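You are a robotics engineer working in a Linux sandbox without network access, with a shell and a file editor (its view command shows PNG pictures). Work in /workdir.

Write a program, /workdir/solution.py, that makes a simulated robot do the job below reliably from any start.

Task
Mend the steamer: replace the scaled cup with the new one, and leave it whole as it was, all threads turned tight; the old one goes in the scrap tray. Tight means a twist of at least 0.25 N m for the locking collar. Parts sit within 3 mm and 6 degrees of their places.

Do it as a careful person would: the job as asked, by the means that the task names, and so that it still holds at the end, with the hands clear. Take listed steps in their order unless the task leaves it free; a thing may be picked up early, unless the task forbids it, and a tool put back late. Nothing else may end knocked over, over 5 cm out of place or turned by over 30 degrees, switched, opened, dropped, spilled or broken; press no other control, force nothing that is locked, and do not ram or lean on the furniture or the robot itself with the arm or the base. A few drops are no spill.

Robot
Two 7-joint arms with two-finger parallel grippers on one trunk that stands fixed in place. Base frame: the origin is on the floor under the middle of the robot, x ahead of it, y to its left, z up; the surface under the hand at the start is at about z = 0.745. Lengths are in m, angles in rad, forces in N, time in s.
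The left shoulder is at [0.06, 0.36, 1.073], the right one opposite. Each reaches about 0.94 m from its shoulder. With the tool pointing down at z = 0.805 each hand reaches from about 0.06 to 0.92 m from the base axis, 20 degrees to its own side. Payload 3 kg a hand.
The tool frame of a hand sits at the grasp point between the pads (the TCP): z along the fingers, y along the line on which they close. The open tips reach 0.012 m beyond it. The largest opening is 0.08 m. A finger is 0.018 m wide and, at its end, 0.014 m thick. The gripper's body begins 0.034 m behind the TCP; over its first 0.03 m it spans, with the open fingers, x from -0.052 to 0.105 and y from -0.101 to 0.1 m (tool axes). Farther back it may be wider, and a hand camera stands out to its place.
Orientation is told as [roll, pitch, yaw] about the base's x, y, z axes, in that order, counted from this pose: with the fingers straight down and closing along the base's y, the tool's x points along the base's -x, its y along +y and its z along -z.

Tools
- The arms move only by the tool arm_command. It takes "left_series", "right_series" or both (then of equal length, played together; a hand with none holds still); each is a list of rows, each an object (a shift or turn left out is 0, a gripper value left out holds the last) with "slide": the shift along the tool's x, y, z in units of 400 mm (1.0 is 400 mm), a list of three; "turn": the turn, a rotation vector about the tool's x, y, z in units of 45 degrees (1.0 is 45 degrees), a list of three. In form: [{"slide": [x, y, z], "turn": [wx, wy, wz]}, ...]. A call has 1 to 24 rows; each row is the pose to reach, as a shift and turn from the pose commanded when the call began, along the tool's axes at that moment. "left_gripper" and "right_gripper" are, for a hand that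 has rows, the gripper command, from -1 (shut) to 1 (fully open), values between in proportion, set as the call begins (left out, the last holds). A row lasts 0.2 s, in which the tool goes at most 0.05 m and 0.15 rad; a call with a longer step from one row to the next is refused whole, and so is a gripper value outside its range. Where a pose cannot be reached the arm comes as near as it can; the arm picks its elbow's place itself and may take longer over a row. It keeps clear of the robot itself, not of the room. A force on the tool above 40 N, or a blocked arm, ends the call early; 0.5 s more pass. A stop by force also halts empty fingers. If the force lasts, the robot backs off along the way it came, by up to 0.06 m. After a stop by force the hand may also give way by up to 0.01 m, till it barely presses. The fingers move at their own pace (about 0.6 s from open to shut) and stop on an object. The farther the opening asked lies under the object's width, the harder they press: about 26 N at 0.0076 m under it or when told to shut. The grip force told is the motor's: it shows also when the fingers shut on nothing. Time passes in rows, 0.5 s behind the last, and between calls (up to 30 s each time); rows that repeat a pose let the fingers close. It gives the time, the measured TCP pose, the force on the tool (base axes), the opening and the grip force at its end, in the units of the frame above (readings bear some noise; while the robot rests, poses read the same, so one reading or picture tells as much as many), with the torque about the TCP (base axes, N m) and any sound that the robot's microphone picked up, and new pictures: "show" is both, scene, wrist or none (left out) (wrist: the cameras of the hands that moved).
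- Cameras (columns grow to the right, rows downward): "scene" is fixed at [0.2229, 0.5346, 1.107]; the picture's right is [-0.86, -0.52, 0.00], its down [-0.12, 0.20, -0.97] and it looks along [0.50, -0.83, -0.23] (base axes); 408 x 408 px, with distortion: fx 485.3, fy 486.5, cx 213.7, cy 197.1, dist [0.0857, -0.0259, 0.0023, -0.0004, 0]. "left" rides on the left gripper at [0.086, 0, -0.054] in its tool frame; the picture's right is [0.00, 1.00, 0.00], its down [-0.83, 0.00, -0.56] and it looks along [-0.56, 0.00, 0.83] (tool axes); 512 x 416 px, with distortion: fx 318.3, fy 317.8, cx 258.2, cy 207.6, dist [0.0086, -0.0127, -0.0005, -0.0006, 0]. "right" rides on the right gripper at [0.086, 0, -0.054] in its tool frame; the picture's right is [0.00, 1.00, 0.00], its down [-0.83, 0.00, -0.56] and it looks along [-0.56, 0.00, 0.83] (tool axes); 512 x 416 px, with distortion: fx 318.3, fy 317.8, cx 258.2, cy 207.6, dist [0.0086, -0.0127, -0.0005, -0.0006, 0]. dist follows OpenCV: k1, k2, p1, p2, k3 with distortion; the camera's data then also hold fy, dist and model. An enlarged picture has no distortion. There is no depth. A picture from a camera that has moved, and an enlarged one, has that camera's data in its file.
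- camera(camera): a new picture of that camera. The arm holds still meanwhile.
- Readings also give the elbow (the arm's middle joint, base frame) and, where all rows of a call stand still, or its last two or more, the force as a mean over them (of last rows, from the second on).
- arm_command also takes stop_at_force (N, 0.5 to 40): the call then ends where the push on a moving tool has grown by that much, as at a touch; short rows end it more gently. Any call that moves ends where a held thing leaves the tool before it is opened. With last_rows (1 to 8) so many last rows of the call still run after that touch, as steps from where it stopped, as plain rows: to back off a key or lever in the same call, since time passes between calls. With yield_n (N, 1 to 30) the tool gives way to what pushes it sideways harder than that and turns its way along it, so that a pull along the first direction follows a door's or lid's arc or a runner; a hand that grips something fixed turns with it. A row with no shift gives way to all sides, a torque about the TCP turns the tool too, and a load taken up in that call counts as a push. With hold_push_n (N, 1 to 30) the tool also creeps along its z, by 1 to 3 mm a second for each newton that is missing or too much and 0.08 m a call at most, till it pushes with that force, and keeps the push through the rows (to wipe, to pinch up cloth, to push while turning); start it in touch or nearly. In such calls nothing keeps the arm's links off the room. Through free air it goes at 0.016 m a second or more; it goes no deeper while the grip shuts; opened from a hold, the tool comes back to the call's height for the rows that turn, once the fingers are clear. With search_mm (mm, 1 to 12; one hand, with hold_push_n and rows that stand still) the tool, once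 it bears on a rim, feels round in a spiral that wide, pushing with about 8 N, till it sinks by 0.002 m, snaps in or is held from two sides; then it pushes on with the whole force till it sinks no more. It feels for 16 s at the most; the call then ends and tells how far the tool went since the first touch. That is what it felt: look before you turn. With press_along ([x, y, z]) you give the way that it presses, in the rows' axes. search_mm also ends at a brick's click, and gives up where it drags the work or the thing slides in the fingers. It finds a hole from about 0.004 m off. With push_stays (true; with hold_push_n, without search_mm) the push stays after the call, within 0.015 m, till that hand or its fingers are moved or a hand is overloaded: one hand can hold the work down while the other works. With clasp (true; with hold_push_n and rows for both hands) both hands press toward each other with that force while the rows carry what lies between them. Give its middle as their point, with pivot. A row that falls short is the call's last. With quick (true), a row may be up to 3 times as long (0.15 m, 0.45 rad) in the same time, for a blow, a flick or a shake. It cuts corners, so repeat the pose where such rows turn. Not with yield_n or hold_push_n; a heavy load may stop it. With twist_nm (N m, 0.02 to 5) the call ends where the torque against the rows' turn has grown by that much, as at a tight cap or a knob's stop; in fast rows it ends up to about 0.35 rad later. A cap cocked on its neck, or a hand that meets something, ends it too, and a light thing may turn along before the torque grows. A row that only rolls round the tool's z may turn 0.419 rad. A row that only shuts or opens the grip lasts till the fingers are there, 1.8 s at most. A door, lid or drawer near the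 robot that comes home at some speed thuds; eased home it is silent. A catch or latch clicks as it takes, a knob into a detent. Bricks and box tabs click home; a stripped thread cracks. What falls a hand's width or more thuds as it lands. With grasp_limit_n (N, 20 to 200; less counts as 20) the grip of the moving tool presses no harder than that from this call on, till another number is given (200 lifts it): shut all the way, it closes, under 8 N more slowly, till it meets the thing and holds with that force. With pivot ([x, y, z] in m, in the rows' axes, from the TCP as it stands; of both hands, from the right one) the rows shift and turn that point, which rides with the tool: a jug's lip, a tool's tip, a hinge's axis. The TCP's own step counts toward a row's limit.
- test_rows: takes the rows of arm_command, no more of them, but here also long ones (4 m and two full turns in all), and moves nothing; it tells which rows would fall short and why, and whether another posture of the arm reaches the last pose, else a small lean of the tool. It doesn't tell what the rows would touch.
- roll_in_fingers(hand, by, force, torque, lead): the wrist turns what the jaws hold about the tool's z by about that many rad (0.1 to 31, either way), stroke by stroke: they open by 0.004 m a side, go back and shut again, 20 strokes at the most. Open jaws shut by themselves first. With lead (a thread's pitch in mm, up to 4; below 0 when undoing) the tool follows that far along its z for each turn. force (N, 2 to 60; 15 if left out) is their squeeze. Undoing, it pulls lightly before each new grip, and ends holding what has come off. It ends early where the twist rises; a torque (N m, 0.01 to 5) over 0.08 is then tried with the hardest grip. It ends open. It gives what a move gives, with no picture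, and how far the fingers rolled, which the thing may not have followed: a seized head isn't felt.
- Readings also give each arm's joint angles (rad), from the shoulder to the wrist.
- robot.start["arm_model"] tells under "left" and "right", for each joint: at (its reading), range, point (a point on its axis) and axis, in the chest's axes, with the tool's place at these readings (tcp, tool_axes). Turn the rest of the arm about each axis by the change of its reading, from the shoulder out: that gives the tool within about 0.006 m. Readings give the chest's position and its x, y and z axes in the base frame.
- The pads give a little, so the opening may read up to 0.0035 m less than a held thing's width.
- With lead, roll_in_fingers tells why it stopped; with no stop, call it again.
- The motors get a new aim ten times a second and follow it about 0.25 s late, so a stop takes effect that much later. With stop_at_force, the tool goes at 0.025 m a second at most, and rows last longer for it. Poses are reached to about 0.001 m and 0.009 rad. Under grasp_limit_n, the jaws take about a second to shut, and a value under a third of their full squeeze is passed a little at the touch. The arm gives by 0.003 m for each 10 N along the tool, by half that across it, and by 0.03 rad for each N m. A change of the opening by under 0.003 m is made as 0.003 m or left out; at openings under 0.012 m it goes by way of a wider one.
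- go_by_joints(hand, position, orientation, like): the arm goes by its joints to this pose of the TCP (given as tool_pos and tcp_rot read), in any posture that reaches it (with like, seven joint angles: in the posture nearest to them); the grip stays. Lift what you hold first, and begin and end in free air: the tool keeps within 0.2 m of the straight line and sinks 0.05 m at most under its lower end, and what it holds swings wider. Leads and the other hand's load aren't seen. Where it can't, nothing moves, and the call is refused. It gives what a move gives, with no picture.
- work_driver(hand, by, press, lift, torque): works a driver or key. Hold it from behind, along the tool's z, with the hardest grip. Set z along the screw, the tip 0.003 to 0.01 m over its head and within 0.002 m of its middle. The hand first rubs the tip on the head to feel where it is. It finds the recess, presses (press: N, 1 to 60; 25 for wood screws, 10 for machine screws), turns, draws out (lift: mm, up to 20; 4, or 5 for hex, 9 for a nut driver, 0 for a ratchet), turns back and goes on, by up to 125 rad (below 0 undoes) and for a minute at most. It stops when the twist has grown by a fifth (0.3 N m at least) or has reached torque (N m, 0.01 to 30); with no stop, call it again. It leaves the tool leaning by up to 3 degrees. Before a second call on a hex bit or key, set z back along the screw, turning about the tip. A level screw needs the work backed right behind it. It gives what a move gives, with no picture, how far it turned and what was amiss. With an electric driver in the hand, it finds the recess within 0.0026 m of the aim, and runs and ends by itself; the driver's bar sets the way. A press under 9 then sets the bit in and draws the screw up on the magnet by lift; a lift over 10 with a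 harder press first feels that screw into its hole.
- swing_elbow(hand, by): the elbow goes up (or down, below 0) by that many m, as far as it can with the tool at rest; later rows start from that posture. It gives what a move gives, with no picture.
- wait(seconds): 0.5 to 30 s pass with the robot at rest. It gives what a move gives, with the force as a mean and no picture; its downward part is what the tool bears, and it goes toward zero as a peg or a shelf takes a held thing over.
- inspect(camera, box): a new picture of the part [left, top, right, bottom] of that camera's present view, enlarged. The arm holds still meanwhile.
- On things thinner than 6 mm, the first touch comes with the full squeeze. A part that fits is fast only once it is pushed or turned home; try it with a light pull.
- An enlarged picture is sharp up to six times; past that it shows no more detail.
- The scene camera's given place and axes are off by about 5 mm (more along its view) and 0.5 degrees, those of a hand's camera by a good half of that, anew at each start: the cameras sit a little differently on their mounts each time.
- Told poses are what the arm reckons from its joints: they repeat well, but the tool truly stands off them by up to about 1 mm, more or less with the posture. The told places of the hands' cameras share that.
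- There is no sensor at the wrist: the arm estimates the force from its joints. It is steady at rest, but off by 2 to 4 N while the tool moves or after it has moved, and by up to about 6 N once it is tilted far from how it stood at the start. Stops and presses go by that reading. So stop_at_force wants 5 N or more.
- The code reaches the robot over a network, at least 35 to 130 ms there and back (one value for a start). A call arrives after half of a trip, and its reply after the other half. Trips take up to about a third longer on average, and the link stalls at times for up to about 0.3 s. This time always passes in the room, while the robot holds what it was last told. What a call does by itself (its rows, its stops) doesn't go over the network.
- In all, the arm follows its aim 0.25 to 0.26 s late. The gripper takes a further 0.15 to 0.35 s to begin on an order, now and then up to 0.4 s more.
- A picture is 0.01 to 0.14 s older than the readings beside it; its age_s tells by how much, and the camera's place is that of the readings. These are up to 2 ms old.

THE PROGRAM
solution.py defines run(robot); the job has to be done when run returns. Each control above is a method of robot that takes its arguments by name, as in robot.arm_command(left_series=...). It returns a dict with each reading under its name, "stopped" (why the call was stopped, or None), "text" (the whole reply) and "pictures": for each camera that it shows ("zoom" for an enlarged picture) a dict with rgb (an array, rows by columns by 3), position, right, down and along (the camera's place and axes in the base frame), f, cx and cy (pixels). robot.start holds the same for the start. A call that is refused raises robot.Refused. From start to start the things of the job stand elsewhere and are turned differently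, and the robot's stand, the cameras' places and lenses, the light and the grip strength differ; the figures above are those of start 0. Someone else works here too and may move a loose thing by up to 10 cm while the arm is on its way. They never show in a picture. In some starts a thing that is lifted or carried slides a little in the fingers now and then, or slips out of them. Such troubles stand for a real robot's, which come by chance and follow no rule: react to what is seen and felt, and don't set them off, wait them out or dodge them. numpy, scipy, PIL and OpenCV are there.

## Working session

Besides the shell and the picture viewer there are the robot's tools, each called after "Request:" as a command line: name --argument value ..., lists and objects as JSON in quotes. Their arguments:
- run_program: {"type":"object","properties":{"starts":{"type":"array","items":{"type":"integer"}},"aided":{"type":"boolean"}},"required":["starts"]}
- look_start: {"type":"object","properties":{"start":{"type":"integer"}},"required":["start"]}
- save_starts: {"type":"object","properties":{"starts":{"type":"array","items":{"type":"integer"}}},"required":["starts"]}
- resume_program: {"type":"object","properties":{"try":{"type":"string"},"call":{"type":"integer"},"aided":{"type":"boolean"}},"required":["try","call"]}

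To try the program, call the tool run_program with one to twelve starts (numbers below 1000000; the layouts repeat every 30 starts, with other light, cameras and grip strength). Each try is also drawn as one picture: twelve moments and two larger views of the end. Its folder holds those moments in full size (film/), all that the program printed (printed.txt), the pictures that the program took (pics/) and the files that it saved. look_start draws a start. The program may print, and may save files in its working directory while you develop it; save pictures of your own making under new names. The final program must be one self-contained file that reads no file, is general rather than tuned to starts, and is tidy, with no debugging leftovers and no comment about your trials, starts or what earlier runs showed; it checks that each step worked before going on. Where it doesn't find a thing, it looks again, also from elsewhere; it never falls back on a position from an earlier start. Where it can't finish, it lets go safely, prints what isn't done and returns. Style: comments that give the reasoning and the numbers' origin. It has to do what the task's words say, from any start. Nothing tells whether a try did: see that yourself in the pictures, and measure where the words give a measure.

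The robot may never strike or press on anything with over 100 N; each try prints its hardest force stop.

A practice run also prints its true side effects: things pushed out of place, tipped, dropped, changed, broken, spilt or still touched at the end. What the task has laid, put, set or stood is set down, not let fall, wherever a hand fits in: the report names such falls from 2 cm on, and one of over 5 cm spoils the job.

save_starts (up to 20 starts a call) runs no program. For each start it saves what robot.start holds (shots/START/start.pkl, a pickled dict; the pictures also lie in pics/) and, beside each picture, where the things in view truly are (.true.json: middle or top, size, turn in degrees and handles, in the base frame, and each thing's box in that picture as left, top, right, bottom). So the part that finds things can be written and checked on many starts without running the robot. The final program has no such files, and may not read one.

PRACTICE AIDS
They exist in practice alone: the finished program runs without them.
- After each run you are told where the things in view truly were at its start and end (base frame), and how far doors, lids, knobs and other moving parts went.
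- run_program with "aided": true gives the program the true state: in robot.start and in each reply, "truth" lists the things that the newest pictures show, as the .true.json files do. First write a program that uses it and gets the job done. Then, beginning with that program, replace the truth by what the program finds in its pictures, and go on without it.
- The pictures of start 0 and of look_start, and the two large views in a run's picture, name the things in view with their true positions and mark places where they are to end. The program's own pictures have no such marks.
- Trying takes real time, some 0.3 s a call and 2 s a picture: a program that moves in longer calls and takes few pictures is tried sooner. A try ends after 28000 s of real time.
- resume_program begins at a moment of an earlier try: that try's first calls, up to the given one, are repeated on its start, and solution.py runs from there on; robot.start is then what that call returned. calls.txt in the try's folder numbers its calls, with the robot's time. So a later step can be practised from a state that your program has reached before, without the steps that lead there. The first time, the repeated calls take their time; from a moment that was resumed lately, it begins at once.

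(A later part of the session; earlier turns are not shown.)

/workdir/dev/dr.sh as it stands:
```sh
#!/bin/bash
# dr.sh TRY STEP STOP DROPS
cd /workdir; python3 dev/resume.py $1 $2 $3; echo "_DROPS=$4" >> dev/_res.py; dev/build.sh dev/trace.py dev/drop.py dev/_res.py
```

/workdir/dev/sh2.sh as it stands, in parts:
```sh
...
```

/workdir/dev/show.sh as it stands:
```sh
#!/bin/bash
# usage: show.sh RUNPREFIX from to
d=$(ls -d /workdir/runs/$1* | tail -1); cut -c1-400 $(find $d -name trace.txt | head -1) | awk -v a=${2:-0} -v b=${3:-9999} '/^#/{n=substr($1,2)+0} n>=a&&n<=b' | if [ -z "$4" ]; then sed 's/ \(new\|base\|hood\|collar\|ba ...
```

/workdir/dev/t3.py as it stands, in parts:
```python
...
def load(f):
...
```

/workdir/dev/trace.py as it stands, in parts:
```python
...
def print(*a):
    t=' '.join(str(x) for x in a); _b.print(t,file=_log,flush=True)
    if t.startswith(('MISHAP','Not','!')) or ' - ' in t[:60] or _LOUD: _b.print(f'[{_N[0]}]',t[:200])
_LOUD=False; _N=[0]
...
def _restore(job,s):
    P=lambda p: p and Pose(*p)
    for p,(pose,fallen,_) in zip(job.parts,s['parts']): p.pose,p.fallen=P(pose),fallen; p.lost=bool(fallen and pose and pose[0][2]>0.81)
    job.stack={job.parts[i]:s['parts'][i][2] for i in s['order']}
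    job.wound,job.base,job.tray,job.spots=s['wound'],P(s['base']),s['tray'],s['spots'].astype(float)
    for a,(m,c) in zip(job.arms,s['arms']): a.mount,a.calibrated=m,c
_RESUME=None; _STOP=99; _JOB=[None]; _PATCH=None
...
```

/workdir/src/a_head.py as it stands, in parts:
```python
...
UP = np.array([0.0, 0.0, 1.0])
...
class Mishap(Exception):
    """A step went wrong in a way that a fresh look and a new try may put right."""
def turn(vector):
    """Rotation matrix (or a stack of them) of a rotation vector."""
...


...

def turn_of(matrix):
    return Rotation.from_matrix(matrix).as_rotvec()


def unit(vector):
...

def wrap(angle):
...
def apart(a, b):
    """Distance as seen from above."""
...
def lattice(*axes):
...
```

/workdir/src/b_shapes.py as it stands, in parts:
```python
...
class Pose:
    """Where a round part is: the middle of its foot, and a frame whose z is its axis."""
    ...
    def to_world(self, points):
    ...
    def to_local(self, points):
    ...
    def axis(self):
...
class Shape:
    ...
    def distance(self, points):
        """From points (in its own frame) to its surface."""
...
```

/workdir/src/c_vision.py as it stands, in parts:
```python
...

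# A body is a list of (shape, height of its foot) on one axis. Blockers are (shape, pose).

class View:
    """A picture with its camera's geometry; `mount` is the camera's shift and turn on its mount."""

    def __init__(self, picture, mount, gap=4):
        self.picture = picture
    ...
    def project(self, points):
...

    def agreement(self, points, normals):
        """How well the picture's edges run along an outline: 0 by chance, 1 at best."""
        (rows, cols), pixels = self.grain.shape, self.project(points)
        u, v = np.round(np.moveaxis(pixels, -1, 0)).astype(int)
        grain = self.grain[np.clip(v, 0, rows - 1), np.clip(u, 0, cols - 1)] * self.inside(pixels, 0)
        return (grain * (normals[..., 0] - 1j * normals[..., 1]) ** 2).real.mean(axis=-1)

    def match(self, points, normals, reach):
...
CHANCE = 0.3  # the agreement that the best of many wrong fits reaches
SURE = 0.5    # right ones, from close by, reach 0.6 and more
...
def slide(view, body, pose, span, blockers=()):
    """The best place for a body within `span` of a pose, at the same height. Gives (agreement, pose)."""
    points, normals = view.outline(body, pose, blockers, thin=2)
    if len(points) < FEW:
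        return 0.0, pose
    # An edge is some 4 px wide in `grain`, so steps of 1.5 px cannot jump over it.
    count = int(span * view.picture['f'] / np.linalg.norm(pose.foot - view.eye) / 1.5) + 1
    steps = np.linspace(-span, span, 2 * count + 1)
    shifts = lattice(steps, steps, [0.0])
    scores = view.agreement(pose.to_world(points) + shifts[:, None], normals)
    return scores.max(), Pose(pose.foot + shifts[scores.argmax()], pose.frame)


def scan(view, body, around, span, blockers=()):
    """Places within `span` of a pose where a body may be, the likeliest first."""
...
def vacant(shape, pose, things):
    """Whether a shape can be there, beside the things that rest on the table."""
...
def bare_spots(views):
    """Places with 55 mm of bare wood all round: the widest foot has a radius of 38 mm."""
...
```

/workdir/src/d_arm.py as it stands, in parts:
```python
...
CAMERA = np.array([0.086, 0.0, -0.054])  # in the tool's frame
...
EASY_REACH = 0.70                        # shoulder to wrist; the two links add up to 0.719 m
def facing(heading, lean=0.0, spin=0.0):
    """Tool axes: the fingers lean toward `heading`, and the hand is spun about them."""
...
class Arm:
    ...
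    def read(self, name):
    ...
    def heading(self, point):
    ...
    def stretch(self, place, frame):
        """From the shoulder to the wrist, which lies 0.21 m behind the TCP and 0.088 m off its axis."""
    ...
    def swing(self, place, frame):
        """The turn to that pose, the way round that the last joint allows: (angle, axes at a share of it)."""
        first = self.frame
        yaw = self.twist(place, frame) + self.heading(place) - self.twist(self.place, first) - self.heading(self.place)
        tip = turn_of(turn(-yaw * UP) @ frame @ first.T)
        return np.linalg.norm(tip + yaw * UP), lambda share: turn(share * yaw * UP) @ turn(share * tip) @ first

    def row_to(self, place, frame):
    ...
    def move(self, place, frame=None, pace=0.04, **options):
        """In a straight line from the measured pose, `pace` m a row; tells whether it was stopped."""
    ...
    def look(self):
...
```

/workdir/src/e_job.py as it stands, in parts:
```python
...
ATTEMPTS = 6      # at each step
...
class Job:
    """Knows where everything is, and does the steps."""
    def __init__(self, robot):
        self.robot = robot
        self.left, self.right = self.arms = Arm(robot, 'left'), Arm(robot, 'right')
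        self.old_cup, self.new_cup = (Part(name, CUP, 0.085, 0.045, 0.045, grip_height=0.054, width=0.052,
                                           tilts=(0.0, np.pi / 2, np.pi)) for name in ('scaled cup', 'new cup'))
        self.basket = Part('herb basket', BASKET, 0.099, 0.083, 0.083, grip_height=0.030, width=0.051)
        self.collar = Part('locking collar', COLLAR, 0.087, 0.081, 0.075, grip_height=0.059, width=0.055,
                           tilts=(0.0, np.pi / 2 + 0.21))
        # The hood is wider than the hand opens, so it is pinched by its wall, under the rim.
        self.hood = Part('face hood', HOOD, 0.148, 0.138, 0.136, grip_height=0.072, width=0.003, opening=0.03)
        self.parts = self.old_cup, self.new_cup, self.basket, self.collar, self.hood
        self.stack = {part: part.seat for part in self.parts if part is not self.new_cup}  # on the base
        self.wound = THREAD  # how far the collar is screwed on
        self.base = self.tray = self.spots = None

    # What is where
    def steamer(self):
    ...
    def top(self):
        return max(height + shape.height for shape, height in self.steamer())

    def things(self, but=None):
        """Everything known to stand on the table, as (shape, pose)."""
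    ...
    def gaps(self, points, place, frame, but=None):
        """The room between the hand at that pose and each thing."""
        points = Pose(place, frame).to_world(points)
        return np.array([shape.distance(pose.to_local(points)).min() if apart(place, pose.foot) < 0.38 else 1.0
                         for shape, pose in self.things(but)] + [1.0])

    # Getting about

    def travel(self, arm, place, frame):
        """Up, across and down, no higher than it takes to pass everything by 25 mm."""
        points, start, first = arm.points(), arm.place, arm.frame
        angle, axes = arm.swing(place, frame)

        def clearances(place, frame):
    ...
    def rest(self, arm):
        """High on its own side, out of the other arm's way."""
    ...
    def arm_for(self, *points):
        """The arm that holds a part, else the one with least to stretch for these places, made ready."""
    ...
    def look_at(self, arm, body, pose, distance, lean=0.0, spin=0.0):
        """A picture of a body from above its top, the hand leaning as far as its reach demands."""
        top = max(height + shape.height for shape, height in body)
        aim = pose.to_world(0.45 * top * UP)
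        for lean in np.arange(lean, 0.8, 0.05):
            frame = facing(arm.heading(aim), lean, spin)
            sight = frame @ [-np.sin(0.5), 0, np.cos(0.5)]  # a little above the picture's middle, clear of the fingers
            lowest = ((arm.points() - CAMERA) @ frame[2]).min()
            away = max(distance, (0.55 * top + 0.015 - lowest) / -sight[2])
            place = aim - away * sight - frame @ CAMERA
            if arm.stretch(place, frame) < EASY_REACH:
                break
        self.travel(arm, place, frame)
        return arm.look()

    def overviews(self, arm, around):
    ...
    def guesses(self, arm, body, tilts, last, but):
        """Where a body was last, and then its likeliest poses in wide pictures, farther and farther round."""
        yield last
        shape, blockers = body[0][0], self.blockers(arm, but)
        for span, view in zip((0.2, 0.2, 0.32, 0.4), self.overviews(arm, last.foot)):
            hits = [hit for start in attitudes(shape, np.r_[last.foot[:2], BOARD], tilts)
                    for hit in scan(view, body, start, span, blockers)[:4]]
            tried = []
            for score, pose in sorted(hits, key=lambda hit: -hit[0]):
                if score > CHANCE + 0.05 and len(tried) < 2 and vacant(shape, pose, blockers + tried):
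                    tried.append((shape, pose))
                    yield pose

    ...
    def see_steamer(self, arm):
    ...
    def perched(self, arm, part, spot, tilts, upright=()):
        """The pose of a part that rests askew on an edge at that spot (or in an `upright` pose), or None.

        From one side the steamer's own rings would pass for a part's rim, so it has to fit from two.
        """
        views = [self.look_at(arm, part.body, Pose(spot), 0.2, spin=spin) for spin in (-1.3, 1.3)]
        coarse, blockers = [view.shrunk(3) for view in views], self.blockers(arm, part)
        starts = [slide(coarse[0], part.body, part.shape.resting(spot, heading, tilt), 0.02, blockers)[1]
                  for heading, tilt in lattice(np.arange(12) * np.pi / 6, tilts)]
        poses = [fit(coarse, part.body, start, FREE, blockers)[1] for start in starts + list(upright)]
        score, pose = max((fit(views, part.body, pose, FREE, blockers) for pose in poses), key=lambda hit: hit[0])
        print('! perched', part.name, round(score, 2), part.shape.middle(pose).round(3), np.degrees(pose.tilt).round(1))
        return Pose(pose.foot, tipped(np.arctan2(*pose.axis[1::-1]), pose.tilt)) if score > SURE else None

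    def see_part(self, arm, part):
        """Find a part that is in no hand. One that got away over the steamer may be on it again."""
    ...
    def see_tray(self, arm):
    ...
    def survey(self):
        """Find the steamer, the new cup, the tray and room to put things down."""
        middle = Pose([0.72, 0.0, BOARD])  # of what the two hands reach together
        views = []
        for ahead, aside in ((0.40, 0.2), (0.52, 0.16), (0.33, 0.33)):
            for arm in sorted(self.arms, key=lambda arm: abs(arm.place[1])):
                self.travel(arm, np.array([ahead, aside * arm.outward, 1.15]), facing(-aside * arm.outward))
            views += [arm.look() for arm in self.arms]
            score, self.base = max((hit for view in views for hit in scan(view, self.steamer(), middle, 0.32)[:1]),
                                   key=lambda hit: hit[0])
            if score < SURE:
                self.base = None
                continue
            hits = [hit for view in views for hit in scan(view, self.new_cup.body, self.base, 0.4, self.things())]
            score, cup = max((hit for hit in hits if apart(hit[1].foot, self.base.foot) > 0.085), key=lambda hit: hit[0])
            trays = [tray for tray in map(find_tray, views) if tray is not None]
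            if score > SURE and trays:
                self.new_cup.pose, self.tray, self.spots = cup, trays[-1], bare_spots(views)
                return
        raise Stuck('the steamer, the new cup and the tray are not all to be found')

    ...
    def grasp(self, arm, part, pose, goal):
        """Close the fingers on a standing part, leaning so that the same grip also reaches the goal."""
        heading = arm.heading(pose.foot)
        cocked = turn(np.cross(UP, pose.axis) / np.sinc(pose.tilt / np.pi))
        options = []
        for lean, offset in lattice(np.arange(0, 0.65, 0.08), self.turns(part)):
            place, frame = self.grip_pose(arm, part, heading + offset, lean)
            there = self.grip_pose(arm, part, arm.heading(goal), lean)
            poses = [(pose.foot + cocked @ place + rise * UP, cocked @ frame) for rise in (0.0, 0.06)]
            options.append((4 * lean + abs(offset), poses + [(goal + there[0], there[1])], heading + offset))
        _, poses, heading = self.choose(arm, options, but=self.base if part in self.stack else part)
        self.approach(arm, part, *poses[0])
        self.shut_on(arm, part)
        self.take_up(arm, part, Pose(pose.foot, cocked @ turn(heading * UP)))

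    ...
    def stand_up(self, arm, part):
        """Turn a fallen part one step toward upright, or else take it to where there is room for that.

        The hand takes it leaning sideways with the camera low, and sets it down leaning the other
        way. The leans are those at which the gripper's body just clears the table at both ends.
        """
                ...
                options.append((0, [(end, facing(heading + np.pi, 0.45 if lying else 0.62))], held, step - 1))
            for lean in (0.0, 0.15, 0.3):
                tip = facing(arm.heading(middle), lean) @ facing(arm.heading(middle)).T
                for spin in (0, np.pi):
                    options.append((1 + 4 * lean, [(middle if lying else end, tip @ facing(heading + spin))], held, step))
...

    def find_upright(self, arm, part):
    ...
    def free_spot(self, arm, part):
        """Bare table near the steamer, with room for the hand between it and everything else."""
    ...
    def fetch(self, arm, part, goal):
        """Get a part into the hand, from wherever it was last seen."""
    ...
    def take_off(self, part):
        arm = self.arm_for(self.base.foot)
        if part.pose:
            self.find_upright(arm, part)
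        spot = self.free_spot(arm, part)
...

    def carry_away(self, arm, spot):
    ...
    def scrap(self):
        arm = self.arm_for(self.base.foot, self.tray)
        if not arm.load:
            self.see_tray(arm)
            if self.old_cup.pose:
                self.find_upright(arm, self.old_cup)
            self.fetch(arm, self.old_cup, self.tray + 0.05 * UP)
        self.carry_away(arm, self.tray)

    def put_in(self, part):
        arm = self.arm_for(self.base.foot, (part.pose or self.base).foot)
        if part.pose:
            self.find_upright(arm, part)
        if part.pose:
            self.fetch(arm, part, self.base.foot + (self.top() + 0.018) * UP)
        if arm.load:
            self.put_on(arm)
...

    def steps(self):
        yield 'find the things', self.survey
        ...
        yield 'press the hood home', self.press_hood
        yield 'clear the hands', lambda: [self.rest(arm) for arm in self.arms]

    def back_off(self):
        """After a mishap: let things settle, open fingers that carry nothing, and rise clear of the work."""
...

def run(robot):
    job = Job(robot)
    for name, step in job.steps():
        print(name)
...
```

```bash
cd /workdir; ls shots shots/12 shots/12/pics; python3 - <<'E'
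import json,glob,numpy as np
for d in sorted(glob.glob('shots/*'),key=lambda d:int(d.split('/')[-1]))[:30]:
    T={}
    for f in glob.glob(d+'/**/*.true.json',recursive=True):
        j=json.load(open(f)); j=j if isinstance(j,list) else j.get('things',j)
        for t in j:
            if isinstance(t,dict): T[t['name']]=t
    b=[t for n,t in T.items() if 'base' in n or 'hood' in n]
    if not b or 'leaflet' not in T: print(d,list(T)); continue
    S=np.array(b[0]['centre']); l=T['leaflet']; g=T.get('grey work board')
    key='centre' if 'centre' in l else 'top'
    print(d,S[:2],(np.array(l[key])-S*[1,1,0]).round(3),l.get('size'),l.get('yaw'), g and (np.array(g.get('centre',g.get('top')))-S*[1,1,0]).round(3),g and g.get('yaw'))
E
```

```text
shots:
0
1
10
11
12
13
14
15
16
17
18
19
2
20
21
22
23
24
25
26
27
28
29
3
4
5
6
7
8
9

shots/12:
pics
start.pkl

shots/12/pics:
000_left.json
000_left.png
000_left.true.json
000_right.json
000_right.png
000_right.true.json
000_scene.json
000_scene.png
000_scene.true.json
shots/0 ['new cup', 'locking collar', 'face hood', 'scrap', 'scrap tray', 'steamer base', 'grey work board']
shots/1 ['new cup', 'vent lid', 'locking collar', 'face hood', 'scrap', 'scrap tray']
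shots/2 ['new cup', 'vent lid', 'locking collar', 'face hood', 'scrap', 'scrap tray']
shots/3 ['new cup', 'vent lid', 'locking collar', 'face hood', 'scrap', 'herb cup', 'lifting handle']
shots/4 ['new cup', 'vent lid', 'locking collar', 'face hood', 'scrap', 'scrap tray']
shots/5 ['new cup', 'vent lid', 'locking collar', 'face hood', 'scrap', 'scrap tray']
shots/6 ['new cup', 'vent lid', 'locking collar', 'face hood', 'scrap', 'scrap tray']
shots/7 ['new cup', 'vent lid', 'locking collar', 'face hood', 'scrap', 'scrap tray', 'steamer base']
shots/8 ['new cup', 'locking collar', 'face hood', 'scrap', 'scrap tray']
shots/9 ['new cup', 'vent lid', 'locking collar', 'face hood', 'scrap', 'scrap tray', 'steamer base']
shots/10 ['new cup', 'vent lid', 'locking collar', 'face hood', 'scrap', 'scrap tray']
shots/11 ['new cup', 'vent lid', 'locking collar', 'face hood', 'scrap', 'scrap tray']
shots/12 [0.66 0.01] [ 0.255 -0.1    0.878] [0.42, 0.193, 0.265] -89.0 [-0.02  -0.02   0.749] -90.0
shots/13 ['new cup', 'vent lid', 'locking collar', 'face hood', 'scrap', 'scrap tray']
shots/14 ['new cup', 'vent lid', 'locking collar', 'face hood', 'scrap', 'scrap tray', 'steamer base', 'grey work board']
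shots/15 ['new cup', 'vent lid', 'locking collar', 'face hood', 'scrap']
shots/16 ['new cup', 'vent lid', 'locking collar', 'face hood', 'scrap', 'scrap tray', 'steamer base', 'grey work board']
shots/17 ['new cup', 'vent lid', 'locking collar', 'face hood', 'scrap', 'scrap tray', 'steamer base', 'grey work board']
shots/18 ['new cup', 'vent lid', 'locking collar', 'face hood', 'scrap', 'scrap tray']
shots/19 ['new cup', 'vent lid', 'locking collar', 'face hood', 'scrap', 'scrap tray']
shots/20 ['new cup', 'vent lid', 'locking collar', 'face hood', 'scrap', 'scrap tray']
shots/21 ['new cup', 'vent lid', 'locking collar', 'face hood', 'scrap', 'scrap tray']
shots/22 ['new cup', 'vent lid', 'locking collar', 'face hood', 'scrap', 'scrap tray']
shots/23 ['new cup', 'locking collar', 'face hood', 'scrap', 'scrap tray']
shots/24 ['new cup', 'vent lid', 'locking collar', 'face hood', 'scrap', 'scrap tray', 'steamer base', 'grey work board']
shots/25 ['new cup', 'vent lid', 'locking collar', 'face hood', 'scrap', 'scrap tray', 'steamer base', 'grey work board']
shots/26 ['new cup', 'vent lid', 'locking collar', 'face hood', 'scrap', 'scrap tray']
shots/27 ['new cup', 'vent lid', 'locking collar', 'face hood', 'scrap', 'scrap tray']
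shots/28 ['new cup', 'vent lid', 'locking collar', 'face hood', 'scrap', 'steamer base', 'scrap tray']
shots/29 ['new cup', 'vent lid', 'locking collar', 'face hood', 'scrap', 'scrap tray', 'steamer base']
```

```bash
cd /workdir; rm -rf dev/src_v4; cp -r src dev/src_v4; python3 - <<'E'
import re
def sub(f,a,b):
    s=open(f).read(); assert s.count(a)==1,(f,a,s.count(a)); open(f,'w').write(s.replace(a,b))
V='src/c_vision.py'; J='src/e_job.py'; A='src/d_arm.py'
sub(V,'''# A body is a list of (shape, height of its foot) on one axis. Blockers are (shape, pose).
''','''# A body is a list of (shape, height of its foot) on one axis. Blockers are (shape, pose).

def height_of(body):
    return max(height + shape.height for shape, height in body)

''')
sub(V,'''    def agreement(self, points, normals):''','''    def agreement(self, points, normals, weights=None):''')
sub(V,'''        return (grain * (normals[..., 0] - 1j * normals[..., 1]) ** 2).real.mean(axis=-1)
''','''        along = (grain * (normals[..., 0] - 1j * normals[..., 1]) ** 2).real
        return along.mean(axis=-1) if weights is None else along @ weights
''')
sub(V,'''    scores = view.agreement(pose.to_world(points) + shifts[:, None], normals)
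    return scores.max(), Pose(pose.foot + shifts''','''    # Each sixth of the way round counts alike, or one long edge, such as the board's, would pass for the whole.
    around = view.project(pose.to_world(points)) - view.project(pose.to_world(height_of(body) / 2 * UP))
    sixth = (np.arctan2(*around.T) * 3 / np.pi + 3).astype(int) % 6
    weights = 1 / (6 * np.maximum(np.bincount(sixth), 2)[sixth])
    scores = view.agreement(pose.to_world(points) + shifts[:, None], normals, weights)
    return scores.max(), Pose(pose.foot + shifts''')
sub(J,'''        return max(height + shape.height for shape, height in self.steamer())
''','''        return height_of(self.steamer())
''')
sub(J,'''        self.base = self.tray = self.spots = None
''','''        self.base = self.tray = self.spots = self.leaflet = None
''')
sub(J,'''        points = Pose(place, frame).to_world(points)
        return np.array([shape.distance(pose.to_local(points)).min() if apart(place, pose.foot) < 0.38 else 1.0
                         for shape, pose in self.things(but)] + [1.0])
''','''        points = Pose(place, frame).to_world(points)
        return np.array([shape.distance(pose.to_local(points)).min() if apart(place, pose.foot) < 0.38 else 1.0
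                         for shape, pose in self.things(but)] + [self.before_leaflet(points).min()])

    def before_leaflet(self, points):
        """How far points are from the stand of the leaflet, which is 0.42 m wide and leans back."""
        if self.leaflet is None:
            return np.ones(1)
        x, y, z = (points - self.leaflet).T
        return np.max([0.3 * z - x, abs(y) - 0.22, z - 0.27], axis=0)
''')
sub(J,'''        """A picture of a body from above its top, the hand leaning as far as its reach demands."""
        top = max(height + shape.height for shape, height in body)
        aim = pose.to_world(0.45 * top * UP)
        for lean in np.arange(lean, 0.8, 0.05):
            frame = facing(arm.heading(aim), lean, spin)
            sight = frame @ [-np.sin(0.5), 0, np.cos(0.5)]  # a little above the picture's middle, clear of the fingers
            lowest = ((arm.points() - CAMERA) @ frame[2]).min()
            away = max(distance, (0.55 * top + 0.015 - lowest) / -sight[2])
            place = aim - away * sight - frame @ CAMERA
            if arm.stretch(place, frame) < EASY_REACH:
                break
        self.travel(arm, place, frame)
        return arm.look()
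''','''        """A picture of a body from above its top. To reach, the hand leans more and then spins less."""
        top, points = height_of(body), arm.points()
        aim = pose.to_world(0.45 * top * UP)
        for spin, lean, rise in lattice([spin, spin / 2, 0], np.arange(lean, 0.8, 0.05), [0, 0.04, 0.1]):
            frame = facing(arm.heading(aim), lean, spin)
            sight = frame @ [-np.sin(0.5), 0, np.cos(0.5)]  # a little above the picture's middle, clear of the fingers
            lowest = ((points - CAMERA) @ frame[2]).min()
            away = max(distance, (0.55 * top + 0.015 - lowest) / -sight[2]) + rise
            place = aim - away * sight - frame @ CAMERA
            if arm.stretch(place, frame) < EASY_REACH and self.gaps(points, place, frame).min() > 0.01:
                self.travel(arm, place, frame)
                return arm.look()
        raise Mishap(f'the {arm.side} hand cannot look at {aim.round(2)}')
''')
sub(J,'''                    for hit in scan(view, body, start, span, blockers)[:4]]
            tried = []
            for score, pose in sorted(hits, key=lambda hit: -hit[0]):
                if score > CHANCE + 0.05 and len(tried) < 2 and vacant(shape, pose, blockers + tried):
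''','''                    for hit in scan(view, body, start, span, blockers)[:6]]
            tried = []
            for score, pose in sorted(hits, key=lambda hit: -hit[0]):
                middle = shape.middle(pose)
                reachable = apart(middle, arm.shoulder) < 0.92 and self.before_leaflet(middle) > shape.radius
                if score > CHANCE + 0.1 and len(tried) < 2 and reachable and vacant(shape, pose, blockers + tried):
''')
sub(J,'''        From one side the steamer's own rings would pass for a part's rim, so it has to fit from two.
''','''        The steamer's own rings can pass for a part's rim, so it has to fit from two sides, and better
        than they do (up to 0.62).
''')
sub(J,"pose.tilt)) if score > SURE else None","pose.tilt)) if score > 0.66 else None")
sub(J,'''                self.new_cup.pose, self.tray, self.spots = cup, trays[-1], bare_spots(views)
''','''                self.new_cup.pose, self.tray, self.spots = cup, trays[-1], bare_spots(views)
                self.leaflet = self.base.foot + [0.155, -0.1, 0]  # it stands along the board's far edge
''')
sub(J,'''            for lean in (0.0, 0.15, 0.3):
                tip = facing(arm.heading(middle), lean) @ facing(arm.heading(middle)).T
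''','''            for lean, dodge in lattice([0, 0.15, 0.3], [0, -0.4, 0.4]):  # toward the reach, and away from a neighbour
                tip = facing(arm.heading(middle), lean) @ facing(arm.heading(middle)).T
                tip = tip @ facing(heading, dodge) @ facing(heading).T
                lean += abs(dodge)
''')
sub(J,'''        arm = self.arm_for(self.base.foot, self.tray)
        if not arm.load:
            self.see_tray(arm)
            if self.old_cup.pose:
                self.find_upright(arm, self.old_cup)
            self.fetch(arm, self.old_cup, self.tray + 0.05 * UP)
        self.carry_away(arm, self.tray)
''','''        arm = self.arm_for(self.base.foot, self.tray)
        self.see_tray(arm)
        if self.old_cup.pose:
            self.find_upright(arm, self.old_cup)
        if not arm.load:
            self.fetch(arm, self.old_cup, self.tray + 0.05 * UP)
        self.carry_away(arm, self.tray)
        if not self.scrapped(arm):
            raise Mishap('the scaled cup does not stand in the tray')

    def scrapped(self, arm):
        self.see_tray(arm)
        self.see_part(arm, self.old_cup)
        return apart(self.old_cup.pose.foot, self.tray) < 0.03 and self.old_cup.pose.tilt < 0.1
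''')
sub(J,'''        arm = self.arm_for(self.base.foot)
        inside =''','''        arm = self.arm_for(self.base.foot)
        self.see_steamer(arm)
        inside =''')
sub(J,'''    def steps(self):''','''    def last_look(self):
        """The steamer has to show the outline of the whole, and the old cup to be still in the tray."""
        self.see_steamer(self.arm_for(self.base.foot))
        arm = self.arm_for(self.base.foot, self.tray)
        if arm.load or self.old_cup.lost or not self.scrapped(arm):
            self.scrap()

    def clear_hands(self):
        for arm in self.arms:
            if arm.load:
                self.carry_away(arm, self.free_spot(arm, arm.load))
            self.rest(arm)

    def steps(self):''')
sub(J,'''        yield 'clear the hands', lambda: [self.rest(arm) for arm in self.arms]
''','''        yield 'check the work', self.last_look
''')
s=open(J).read(); i=s.index('\n\ndef run(robot):')
s=s[:i]+'''
    def attempt(self, name, step):
        """Do a step, beginning it again after each mishap; tells whether it is done."""
        for count in range(ATTEMPTS):
            try:
                if count:
                    self.back_off()
                step()
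                return True
            except (Mishap, self.robot.Refused) as trouble:
                print(f'{name}: {trouble}')
            except Stuck as trouble:
                print(f'{name}: {trouble}')
                break
        return False


def run(robot):
    job = Job(robot)
    left = []
    for name, step in job.steps():
        if left or not job.attempt(name, step):
            left.append(name)
    if left:
        job.attempt('back off', job.back_off)
    job.attempt('clear the hands', job.clear_hands)
    print('Not done: ' + '; '.join(left) if left else 'The steamer is mended, and the scaled cup is in the tray.')
'''
open(J,'w').write(s)
T='dev/trace.py'
sub(T,"""t.startswith(('MISHAP','Not','!')) or ' - ' in t[:60] or _LOUD""","""not t.startswith(('#','   ')) or _LOUD""")
sub(T,"""    for a,(m,c) in zip(job.arms,s['arms'])""","""    job.leaflet=job.base.foot+[0.155,-0.1,0]
    for a,(m,c) in zip(job.arms,s['arms'])""")
E
grep -n "def back_off" -A 14 src/e_job.py; dev/dr.sh 034_start9 4 5 "[('scaled cup',0.035),('new cup',0.045)]"
```

```text
666:    def back_off(self):
667-        """After a mishap: let things settle, open fingers that carry nothing, and rise clear of the work."""
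668-        reply = self.robot.wait(seconds=1.0)
669-        for arm in self.arms:
670-            arm.reply = reply
671-            if arm.place[2] < 1.0:
672-                if arm.load:
673-                    arm.move(arm.place + 0.04 * UP, pace=0.008)
674-                else:
675-                    arm.set_fingers(0.03 if arm.width < 0.035 else 0.072)
676-                    arm.move(arm.place - 0.04 * arm.frame[:, 2], pace=0.01)
677-
678-    def attempt(self, name, step):
679-        """Do a step, beginning it again after each mishap; tells whether it is done."""
680-        for count in range(ATTEMPTS):
/workdir/runs/034_start9 call 100 scrap the scaled cup
```

Request:
resume_program --try "034_start9" --call 100 --aided true

```text
start 9: the program ran to its end; ended at 509 s after 209 calls; force stops 0; side effects: none; picture: runs/041_start9/film.png
truly, at the start (base frame, m): new cup middle [0.714, 0.179, 0.781], turned 0.0 degrees; vent lid middle [0.71, 0.01, 0.872], turned -90.0 degrees; locking collar middle [0.71, 0.01, 0.866], turned -90.0 degrees; face hood middle [0.71, 0.01, 0.935], turned -90.0 degrees; scrap top [0.625, -0.265, 0.758], turned -90.0 degrees; scrap tray middle [0.625, -0.265, 0.765], turned -90.0 degrees; steamer base middle [0.71, 0.01, 0.796], turned -90.0 degrees
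truly, at the end (base frame, m): new cup middle [0.711, 0.01, 0.826], turned -50.0 degrees; herb basket middle [0.38, -0.178, 0.759], turned -133.0 degrees; vent lid middle [0.38, -0.179, 0.78], turned -132.0 degrees; locking collar middle [0.709, 0.39, 0.781], turned 26.0 degrees; face hood middle [0.449, -0.028, 0.789], turned -108.0 degrees; scaled cup middle [0.625, -0.262, 0.785], turned -2.0 degrees; scrap top [0.625, -0.265, 0.758], turned -90.0 degrees
[26] ! drop at 0.035
[28] scrap the scaled cup: the scaled cup slipped out of the fingers
[39] ! perched scaled cup 0.41 [0.711 0.01  0.828] 2.4
[45] ! fallen scaled cup [ 0.656 -0.126  0.779] [180.  -1.]
[67] ! fallen scaled cup [0.493 0.198 0.771] [ 90. -19.]
[87] ! fallen scaled cup [0.489 0.181 0.77 ] [0. 4.]
[108] ! fallen scaled cup [ 0.625 -0.261  0.784] [ 0. -0.]
[120] ! drop at 0.045
[122] put on the new cup: the new cup slipped out of the fingers
[131] ! perched new cup 0.56 [0.713 0.01  0.816] 5.1
[139] ! fallen new cup [0.713 0.101 0.779] [90. 90.]
[159] put on the new cup: the left arm cannot get to [0.79 0.55 0.88]
[165] put on the new cup: the left arm cannot get to [0.79 0.55 0.88]
[171] put on the new cup: the left arm cannot get to [0.79 0.55 0.88]
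[177] put on the new cup: the left arm cannot get to [0.79 0.55 0.88]
[183] put on the new cup: the left arm cannot get to [0.79 0.55 0.88]
[190] ! fallen new cup [0.791 0.554 0.772] [0. 0.]
[209] The steamer is mended, and the scaled cup is in the tray.
```

```bash
cd /workdir; dev/sh2.sh 041 139 192 new | cut -c1-190
```

```text
#139 pic left look_at<close_look<see_part new=[0.712 0.101 0.780]90y0 
      56 fits, best fit 0.61 [0.7122 0.0740 0.7786]
! fallen new cup [0.713 0.101 0.779] [90. 90.]
#141 421.1 l _move2<go<travel [0.7121 0.1416 0.8258] [0.00 -0.45 -1.58] F [1 1 1] w 0.0723 q[-0.2 0.8 0.5 1.7 0.2 0.6 -1.6]
#142 421.9 l set_fingers<approach<stand_up [0.7120 0.1412 0.8258] [0.00 -0.45 -1.58] F [0 1 1] w 0.0723 q[-0.1 0.8 0.5 1.7 0.2 0.6 -1.6]
#143 pic left approach<stand_up<find_upright new=[0.712 0.101 0.780]90y0 
      1 fits, best fit 0.55 [0.7125 0.0756 0.7808]
#144 424.9 l _move2<approach<stand_up [0.7129 0.1178 0.7782] [0.00 -0.45 -1.57] F [1 1 1] w 0.0723 q[-0.1 0.9 0.4 1.7 0.2 0.5 -1.5]
#145 426.6 l set_fingers<shut_on<stand_up [0.7128 0.1175 0.7784] [0.00 -0.45 -1.57] F [-0 2 0] w 0.0512 q[-0.1 0.9 0.4 1.7 0.2 0.5 -1.6]
#146 428.1 l _move2<go<stand_up [0.7127 0.1172 0.8039] [0.00 -0.45 -1.57] F [0 3 -0] w 0.0512 q[-0.1 0.8 0.5 1.7 0.2 0.6 -1.5]
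#148 430.4 l _move2<go<travel [0.7128 0.1182 0.8836] [0.00 -0.45 -1.57] F [1 1 1] w 0.0512 q[-0.1 0.7 0.5 1.7 0.2 0.7 -1.5]
#149 434.8 l _move2<go<travel [0.7894 0.5493 0.8833] [0.01 1.12 -1.62] F [-1 1 -0] w 0.0512 q[0.2 1.0 -0.4 1.4 -1.0 1.0 -1.0]
#150 436.1 l _move2<go<travel [0.7898 0.5506 0.8120] [-0.01 1.12 -1.64] F [1 3 -1] w 0.0512 q[0.2 1.1 -0.4 1.3 -1.0 1.0 -1.0]
#151 pic left set_down<stand_up<find_upright new=[0.789 0.549 0.795]y-6 
       find_held 0.79 [0.7881 0.5447 0.7673] tilt 5.5  shift [-3.5 -0.9 -4.9]
#152 437.7 l _move2<go<set_down [0.7904 0.5518 0.8020] [0.06 1.22 -1.57] F [-1 1 -1] w 0.0512 q[0.2 1.2 -0.4 1.2 -1.0 1.1 -0.9]
#153 439.2 l _move2<lower<set_down [0.7902 0.5521 0.7912] [0.06 1.21 -1.57] F [-0 3 1] w 0.0512 q[0.2 1.2 -0.4 1.2 -1.0 1.1 -0.9] stopped in row 5 (left hand): force
#154 440.3 l set_fingers<let_go<set_down [0.7902 0.5521 0.7912] [0.06 1.22 -1.58] F [-0 3 0] w 0.0723 q[0.2 1.2 -0.4 1.2 -1.0 1.1 -0.9]
#155 441.9 l _move2<go<let_go [0.7864 0.5012 0.8108] [0.06 1.21 -1.58] F [-1 4 -2] w 0.0723 q[0.3 1.1 -0.4 1.3 -1.0 1.1 -0.9]
#156 442.9 l _move2<go<travel [0.7861 0.5017 0.8252] [0.06 1.21 -1.58] F [-2 4 0] w 0.0723 q[0.3 1.1 -0.4 1.3 -1.0 1.1 -0.9]
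#157 444.7 l _move2<go<travel [0.7856 0.5153 0.8405] [0.03 0.86 -1.06] F [-1 3 -0] w 0.0723 q[0.1 1.4 -0.3 0.5 -0.5 1.7 -1.1] left hand out of reach, approached as far as the arm can: row 6 
#158 445.6 l _move2<go<travel [0.7847 0.5152 0.8412] [0.03 0.85 -1.05] F [-1 2 2] w 0.0723 q[0.1 1.4 -0.3 0.4 -0.5 1.7 -1.1] left hand out of reach, approached as far as the arm can: row 1 (
#159 446.5 l _move2<go<travel [0.7832 0.5156 0.8412] [0.03 0.84 -1.02] F [-2 2 1] w 0.0723 q[0.1 1.4 -0.3 0.5 -0.4 1.7 -1.0] left hand out of reach, approached as far as the arm can: row 1 (
put on the new cup: the left arm cannot get to [0.79 0.55 0.88]
#160 448.0 l back_off<attempt<run [0.7832 0.5156 0.8411] [0.03 0.84 -1.02] F [-2 2 1] w 0.0723 q[0.1 1.4 -0.3 0.5 -0.4 1.7 -1.0]
#161 448.8 l set_fingers<back_off<attempt [0.7832 0.5156 0.8411] [0.03 0.84 -1.02] F [-1 2 1] w 0.0723 q[0.1 1.4 -0.3 0.5 -0.4 1.7 -1.0]
#162 449.9 l _move2<back_off<attempt [0.7834 0.5129 0.8457] [0.03 0.84 -1.02] F [-2 3 1] w 0.0723 q[0.2 1.4 -0.6 0.5 -0.1 1.6 -1.1] left hand out of reach, approached as far as the arm can: 
#163 450.7 l _move2<go<travel [0.7834 0.5127 0.8453] [0.03 0.82 -1.02] F [-1 1 2] w 0.0723 q[0.1 1.4 -0.6 0.5 -0.1 1.7 -1.1] left hand out of reach, approached as far as the arm can: row 1 (
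#164 451.4 l _move2<go<travel [0.7827 0.5129 0.8457] [0.04 0.82 -0.99] F [-0 2 0] w 0.0723 q[0.1 1.4 -0.6 0.5 -0.1 1.7 -1.1] left hand out of reach, approached as far as the arm can: row 1 (
#165 452.4 l _move2<go<travel [0.7814 0.5134 0.8455] [0.03 0.81 -0.99] F [-0 3 1] w 0.0723 q[0.1 1.4 -0.6 0.5 -0.1 1.7 -1.1] left hand out of reach, approached as far as the arm can: row 1 (
put on the new cup: the left arm cannot get to [0.79 0.55 0.88]
#166 453.9 l back_off<attempt<run [0.7814 0.5134 0.8455] [0.03 0.81 -0.99] F [-0 3 1] w 0.0723 q[0.1 1.4 -0.6 0.5 -0.1 1.7 -1.1]
#167 454.7 l set_fingers<back_off<attempt [0.7814 0.5134 0.8455] [0.03 0.81 -0.99] F [-0 3 1] w 0.0723 q[0.1 1.4 -0.6 0.5 -0.1 1.7 -1.1]
#168 455.6 l _move2<back_off<attempt [0.7828 0.5094 0.8494] [0.04 0.81 -0.99] F [1 3 2] w 0.0723 q[0.1 1.4 -0.6 0.4 -0.1 1.7 -1.1] left hand out of reach, approached as far as the arm can: r
#169 456.6 l _move2<go<travel [0.7811 0.5108 0.8493] [0.03 0.80 -0.98] F [-1 2 1] w 0.0723 q[0.1 1.4 -0.6 0.4 -0.1 1.7 -1.1] left hand out of reach, approached as far as the arm can: row 1 (
#170 457.5 l _move2<go<travel [0.7802 0.5109 0.8495] [0.03 0.79 -0.96] F [-0 2 1] w 0.0723 q[0.1 1.4 -0.6 0.5 -0.1 1.7 -1.1] left hand out of reach, approached as far as the arm can: row 1 (
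#171 458.3 l _move2<go<travel [0.7791 0.5105 0.8496] [0.03 0.78 -0.95] F [-1 1 0] w 0.0723 q[0.1 1.4 -0.6 0.4 -0.1 1.7 -1.1] left hand out of reach, approached as far as the arm can: row 1 (
put on the new cup: the left arm cannot get to [0.79 0.55 0.88]
#172 459.8 l back_off<attempt<run [0.7792 0.5106 0.8496] [0.03 0.78 -0.95] F [-1 2 0] w 0.0723 q[0.1 1.4 -0.6 0.4 -0.1 1.7 -1.1]
#173 460.6 l set_fingers<back_off<attempt [0.7792 0.5106 0.8496] [0.03 0.78 -0.95] F [-1 2 0] w 0.0723 q[0.1 1.4 -0.6 0.4 -0.1 1.7 -1.1]
#174 461.3 l _move2<back_off<attempt [0.7799 0.5092 0.8518] [0.03 0.78 -0.95] F [-1 3 0] w 0.0723 q[0.1 1.4 -0.6 0.4 -0.1 1.7 -1.1] left hand out of reach, approached as far as the arm can: 
#175 462.1 l _move2<go<travel [0.7791 0.5100 0.8518] [0.03 0.77 -0.95] F [-1 2 4] w 0.0723 q[0.1 1.4 -0.6 0.4 -0.1 1.7 -1.1] left hand out of reach, approached as far as the arm can: row 1 (
#176 462.8 l _move2<go<travel [0.7786 0.5094 0.8512] [0.03 0.76 -0.93] F [-1 2 0] w 0.0723 q[0.1 1.4 -0.6 0.5 -0.1 1.7 -1.0] left hand out of reach, approached as far as the arm can: row 1 (
#177 463.6 l _move2<go<travel [0.7769 0.5097 0.8518] [0.03 0.76 -0.92] F [0 2 2] w 0.0723 q[0.1 1.4 -0.6 0.5 -0.1 1.7 -1.0] left hand out of reach, approached as far as the arm can: row 1 (r
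put on the new cup: the left arm cannot get to [0.79 0.55 0.88]
#178 465.1 l back_off<attempt<run [0.7770 0.5097 0.8519] [0.03 0.76 -0.92] F [1 2 2] w 0.0723 q[0.1 1.4 -0.6 0.5 -0.1 1.7 -1.0]
#179 465.9 l set_fingers<back_off<attempt [0.7770 0.5097 0.8519] [0.03 0.76 -0.92] F [0 2 2] w 0.0723 q[0.1 1.4 -0.6 0.5 -0.1 1.7 -1.0]
#180 466.6 l _move2<back_off<attempt [0.7774 0.5071 0.8549] [0.03 0.76 -0.92] F [1 2 4] w 0.0723 q[0.1 1.4 -0.6 0.5 -0.1 1.7 -1.0] left hand out of reach, approached as far as the arm can: r
#181 467.4 l _move2<go<travel [0.7766 0.5088 0.8547] [0.04 0.74 -0.89] F [-2 3 1] w 0.0723 q[0.1 1.4 -0.6 0.5 -0.0 1.7 -1.0] left hand out of reach, approached as far as the arm can: row 1 (
#182 468.3 l _move2<go<travel [0.7752 0.5083 0.8549] [0.03 0.72 -0.87] F [-1 1 2] w 0.0723 q[0.1 1.4 -0.6 0.5 -0.0 1.7 -1.0] left hand out of reach, approached as far as the arm can: row 1 (
#183 469.1 l _move2<go<travel [0.7738 0.5100 0.8566] [0.04 0.69 -0.81] F [-0 1 1] w 0.0723 q[0.1 1.4 -0.6 0.5 0.0 1.7 -1.0] left hand out of reach, approached as far as the arm can: row 1 (r
put on the new cup: the left arm cannot get to [0.79 0.55 0.88]
#184 470.6 l back_off<attempt<run [0.7738 0.5101 0.8566] [0.04 0.69 -0.81] F [-0 1 1] w 0.0723 q[0.1 1.4 -0.6 0.5 0.0 1.7 -1.0]
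#185 471.3 l set_fingers<back_off<attempt [0.7738 0.5101 0.8567] [0.04 0.69 -0.81] F [-1 1 1] w 0.0723 q[0.1 1.4 -0.6 0.5 0.0 1.7 -1.0]
#186 472.1 l _move2<back_off<attempt [0.7739 0.5086 0.8589] [0.04 0.69 -0.81] F [-1 2 -0] w 0.0723 q[0.1 1.4 -0.6 0.5 0.0 1.7 -1.0] left hand out of reach, approached as far as the arm can: 
#187 472.9 l _move2<go<travel [0.7722 0.5089 0.8602] [0.03 0.65 -0.77] F [-3 2 1] w 0.0723 q[0.1 1.4 -0.6 0.5 0.0 1.7 -0.9] left hand out of reach, approached as far as the arm can: row 1 (r
#188 473.9 l _move2<go<travel [0.7706 0.5115 0.8612] [0.03 0.62 -0.72] F [-2 3 1] w 0.0723 q[0.1 1.4 -0.6 0.4 0.1 1.8 -0.9] left hand out of reach, approached as far as the arm can: row 1 (r
#189 476.7 l _move2<go<travel [0.7864 0.5487 0.8787] [0.00 0.00 0.26] F [0 1 -0] w 0.0723 q[-0.0 0.9 -0.3 1.3 0.3 1.0 -0.1]
#190 pic left look_at<close_look<see_part new=[0.791 0.555 0.772]y-7 
      56 fits, best fit 0.84 [0.7912 0.5544 0.7450]
! fallen new cup [0.791 0.554 0.772] [0. 0.]
#192 479.9 l _move2<go<travel [0.7918 0.5545 0.8254] [-0.00 -0.00 0.26] F [-1 3 1] w 0.0723 q[-0.1 1.0 -0.3 1.2 0.3 1.0 -0.1]
```

```bash
cd /workdir; cat > dev/ed.py <<'E'
def sub(f,a,b):
    s=open(f).read(); assert s.count(a)==1,(f,a,s.count(a)); open(f,'w').write(s.replace(a,b))
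H='src/a_head.py'; B='src/b_shapes.py'; V='src/c_vision.py'; J='src/e_job.py'; A='src/d_arm.py'
E
python3 - <<'E'
import sys; sys.path.insert(0,'dev')
from ed import *
sub(A,'''        """The turn to that pose, the way round that the last joint allows: (angle, axes at a share of it)."""
''','''        """The turn to that pose, as (angle, axes at a share of it).

        The fingers' axis takes the shortest way, which keeps the wrist within reach, and the hand
        rolls about it the way round that the last joint allows.
        """
''')
sub(A,'''        tip = turn_of(turn(-yaw * UP) @ frame @ first.T)
        return np.linalg.norm(tip + yaw * UP), lambda share: turn(share * yaw * UP) @ turn(share * tip) @ first
''','''        tip = tip_between(first[:, 2], frame[:, 2])
        roll = wrap(turn_of(first.T @ turn(-tip) @ frame)[2] + yaw) - yaw
        return np.hypot(np.linalg.norm(tip), roll), lambda share: turn(share * tip) @ first @ turn(share * roll * UP)
''')
sub(H,'''def turn_of(matrix):''','''def tip_between(a, b):
    """The smallest rotation vector that takes one direction to another."""
    return np.cross(a, b) / np.sinc(np.arccos(np.clip(a @ b, -1, 1)) / np.pi)


def turn_of(matrix):''')
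sub(J,'''turn(np.cross(UP, pose.axis) / np.sinc(pose.tilt / np.pi))''','''turn(tip_between(UP, pose.axis))''')
sub(J,'''                    arm.move(arm.place - 0.04 * arm.frame[:, 2], pace=0.01)
''','''                    arm.move(arm.place - 0.04 * arm.frame[:, 2], pace=0.01)
            if arm.stretch(arm.place, arm.frame) > EASY_REACH:
                arm.move(arm.place + 0.06 * unit(unit(arm.shoulder - arm.place) + UP), pace=0.01)
''')
E
python3 dev/resume.py 034_start7;python3 dev/resume.py 034_start8; python3 dev/resume.py 034_start10; dev/dr.sh 034_start7 4 5 "[('scaled cup',0.05),('new cup',0.03)]"
```

```text
[(0, 0, 'find the things'), (1, 4, 'take off the face hood'), (2, 38, 'take off the locking collar'), (3, 82, 'take off the herb basket'), (4, 103, 'scrap the scaled cup'), (5, 140, 'put on the new cup'), (6, 158, 'put on the herb basket'), (7, 178, 'put on the locking collar'), (8, 198, 'tighten the collar'), (9, 269, 'put on the face hood'), (10, 291, 'press the hood home'), (11, 300, 'clear the hands')]
[(0, 0, 'find the things'), (1, 4, 'take off the face hood'), (2, 39, 'take off the locking collar'), (3, 85, 'take off the herb basket'), (4, 104, 'scrap the scaled cup'), (5, 127, 'put on the new cup'), (6, 148, 'put on the herb basket'), (7, 168, 'put on the locking collar'), (8, 188, 'tighten the collar'), (9, 238, 'put on the face hood'), (10, 261, 'press the hood home'), (11, 270, 'clear the hands')]
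[(0, 0, 'find the things'), (1, 4, 'take off the face hood'), (2, 39, 'take off the locking collar'), (3, 85, 'take off the herb basket'), (4, 104, 'scrap the scaled cup'), (5, 157, 'put on the new cup'), (6, 175, 'put on the herb basket'), (7, 195, 'put on the locking collar'), (8, 215, 'tighten the collar'), (9, 285, 'put on the face hood'), (10, 308, 'press the hood home'), (11, 317, 'clear the hands')]
/workdir/runs/034_start7 call 103 scrap the scaled cup
```

Request:
resume_program --try "034_start7" --call 103 --aided true

```text
start 7: the program ran to its end; ended at 415 s after 135 calls; force stops 0; side effects: none; picture: runs/042_start7/film.png
truly, at the start (base frame, m): new cup middle [0.676, 0.255, 0.781], turned 97.0 degrees; vent lid middle [0.76, 0.11, 0.872], turned -90.0 degrees; locking collar middle [0.76, 0.11, 0.866], turned -90.0 degrees; face hood middle [0.76, 0.11, 0.935], turned -90.0 degrees; scrap top [0.675, -0.165, 0.758], turned -90.0 degrees; scrap tray middle [0.675, -0.165, 0.765], turned -90.0 degrees; steamer base middle [0.76, 0.11, 0.796], turned -90.0 degrees
truly, at the end (base frame, m): new cup middle [0.76, 0.109, 0.826], turned 97.0 degrees; herb basket middle [0.43, -0.159, 0.759], turned -123.0 degrees; vent lid middle [0.43, -0.159, 0.78], turned -123.0 degrees; locking collar middle [0.759, 0.491, 0.781], turned 26.0 degrees; face hood middle [0.514, 0.07, 0.789], turned -105.0 degrees; scaled cup middle [0.677, -0.163, 0.785], turned 41.0 degrees; scrap top [0.675, -0.165, 0.758], turned -90.0 degrees
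[12] ! drop at 0.05
[14] scrap the scaled cup: the scaled cup slipped out of the fingers
[25] ! perched scaled cup 0.54 [0.762 0.11  0.814] 1.6
[31] ! fallen scaled cup [ 0.714 -0.028  0.779] [180.  -1.]
[41] scrap the scaled cup: the scaled cup slipped out of the fingers
[52] ! perched scaled cup 0.49 [0.762 0.109 0.815] 4.3
[58] ! perched scaled cup 0.12 [0.714 0.076 0.796] 118.8
[64] ! fallen scaled cup [ 0.752 -0.045  0.778] [ 90. 133.]
[70] scrap the scaled cup: the fingers missed the scaled cup
[77] ! fallen scaled cup [ 0.742 -0.032  0.78 ] [0. 0.]
[97] ! fallen scaled cup [ 0.678 -0.163  0.784] [ 0. -0.]
[108] ! drop at 0.03
[110] put on the new cup: the new cup slipped out of the fingers
[119] ! perched new cup 0.8 [0.745 0.135 0.865] 0.2
[119] ! fallen new cup [0.745 0.135 0.865] [  0. 111.]
[135] The steamer is mended, and the scaled cup is in the tray.
```

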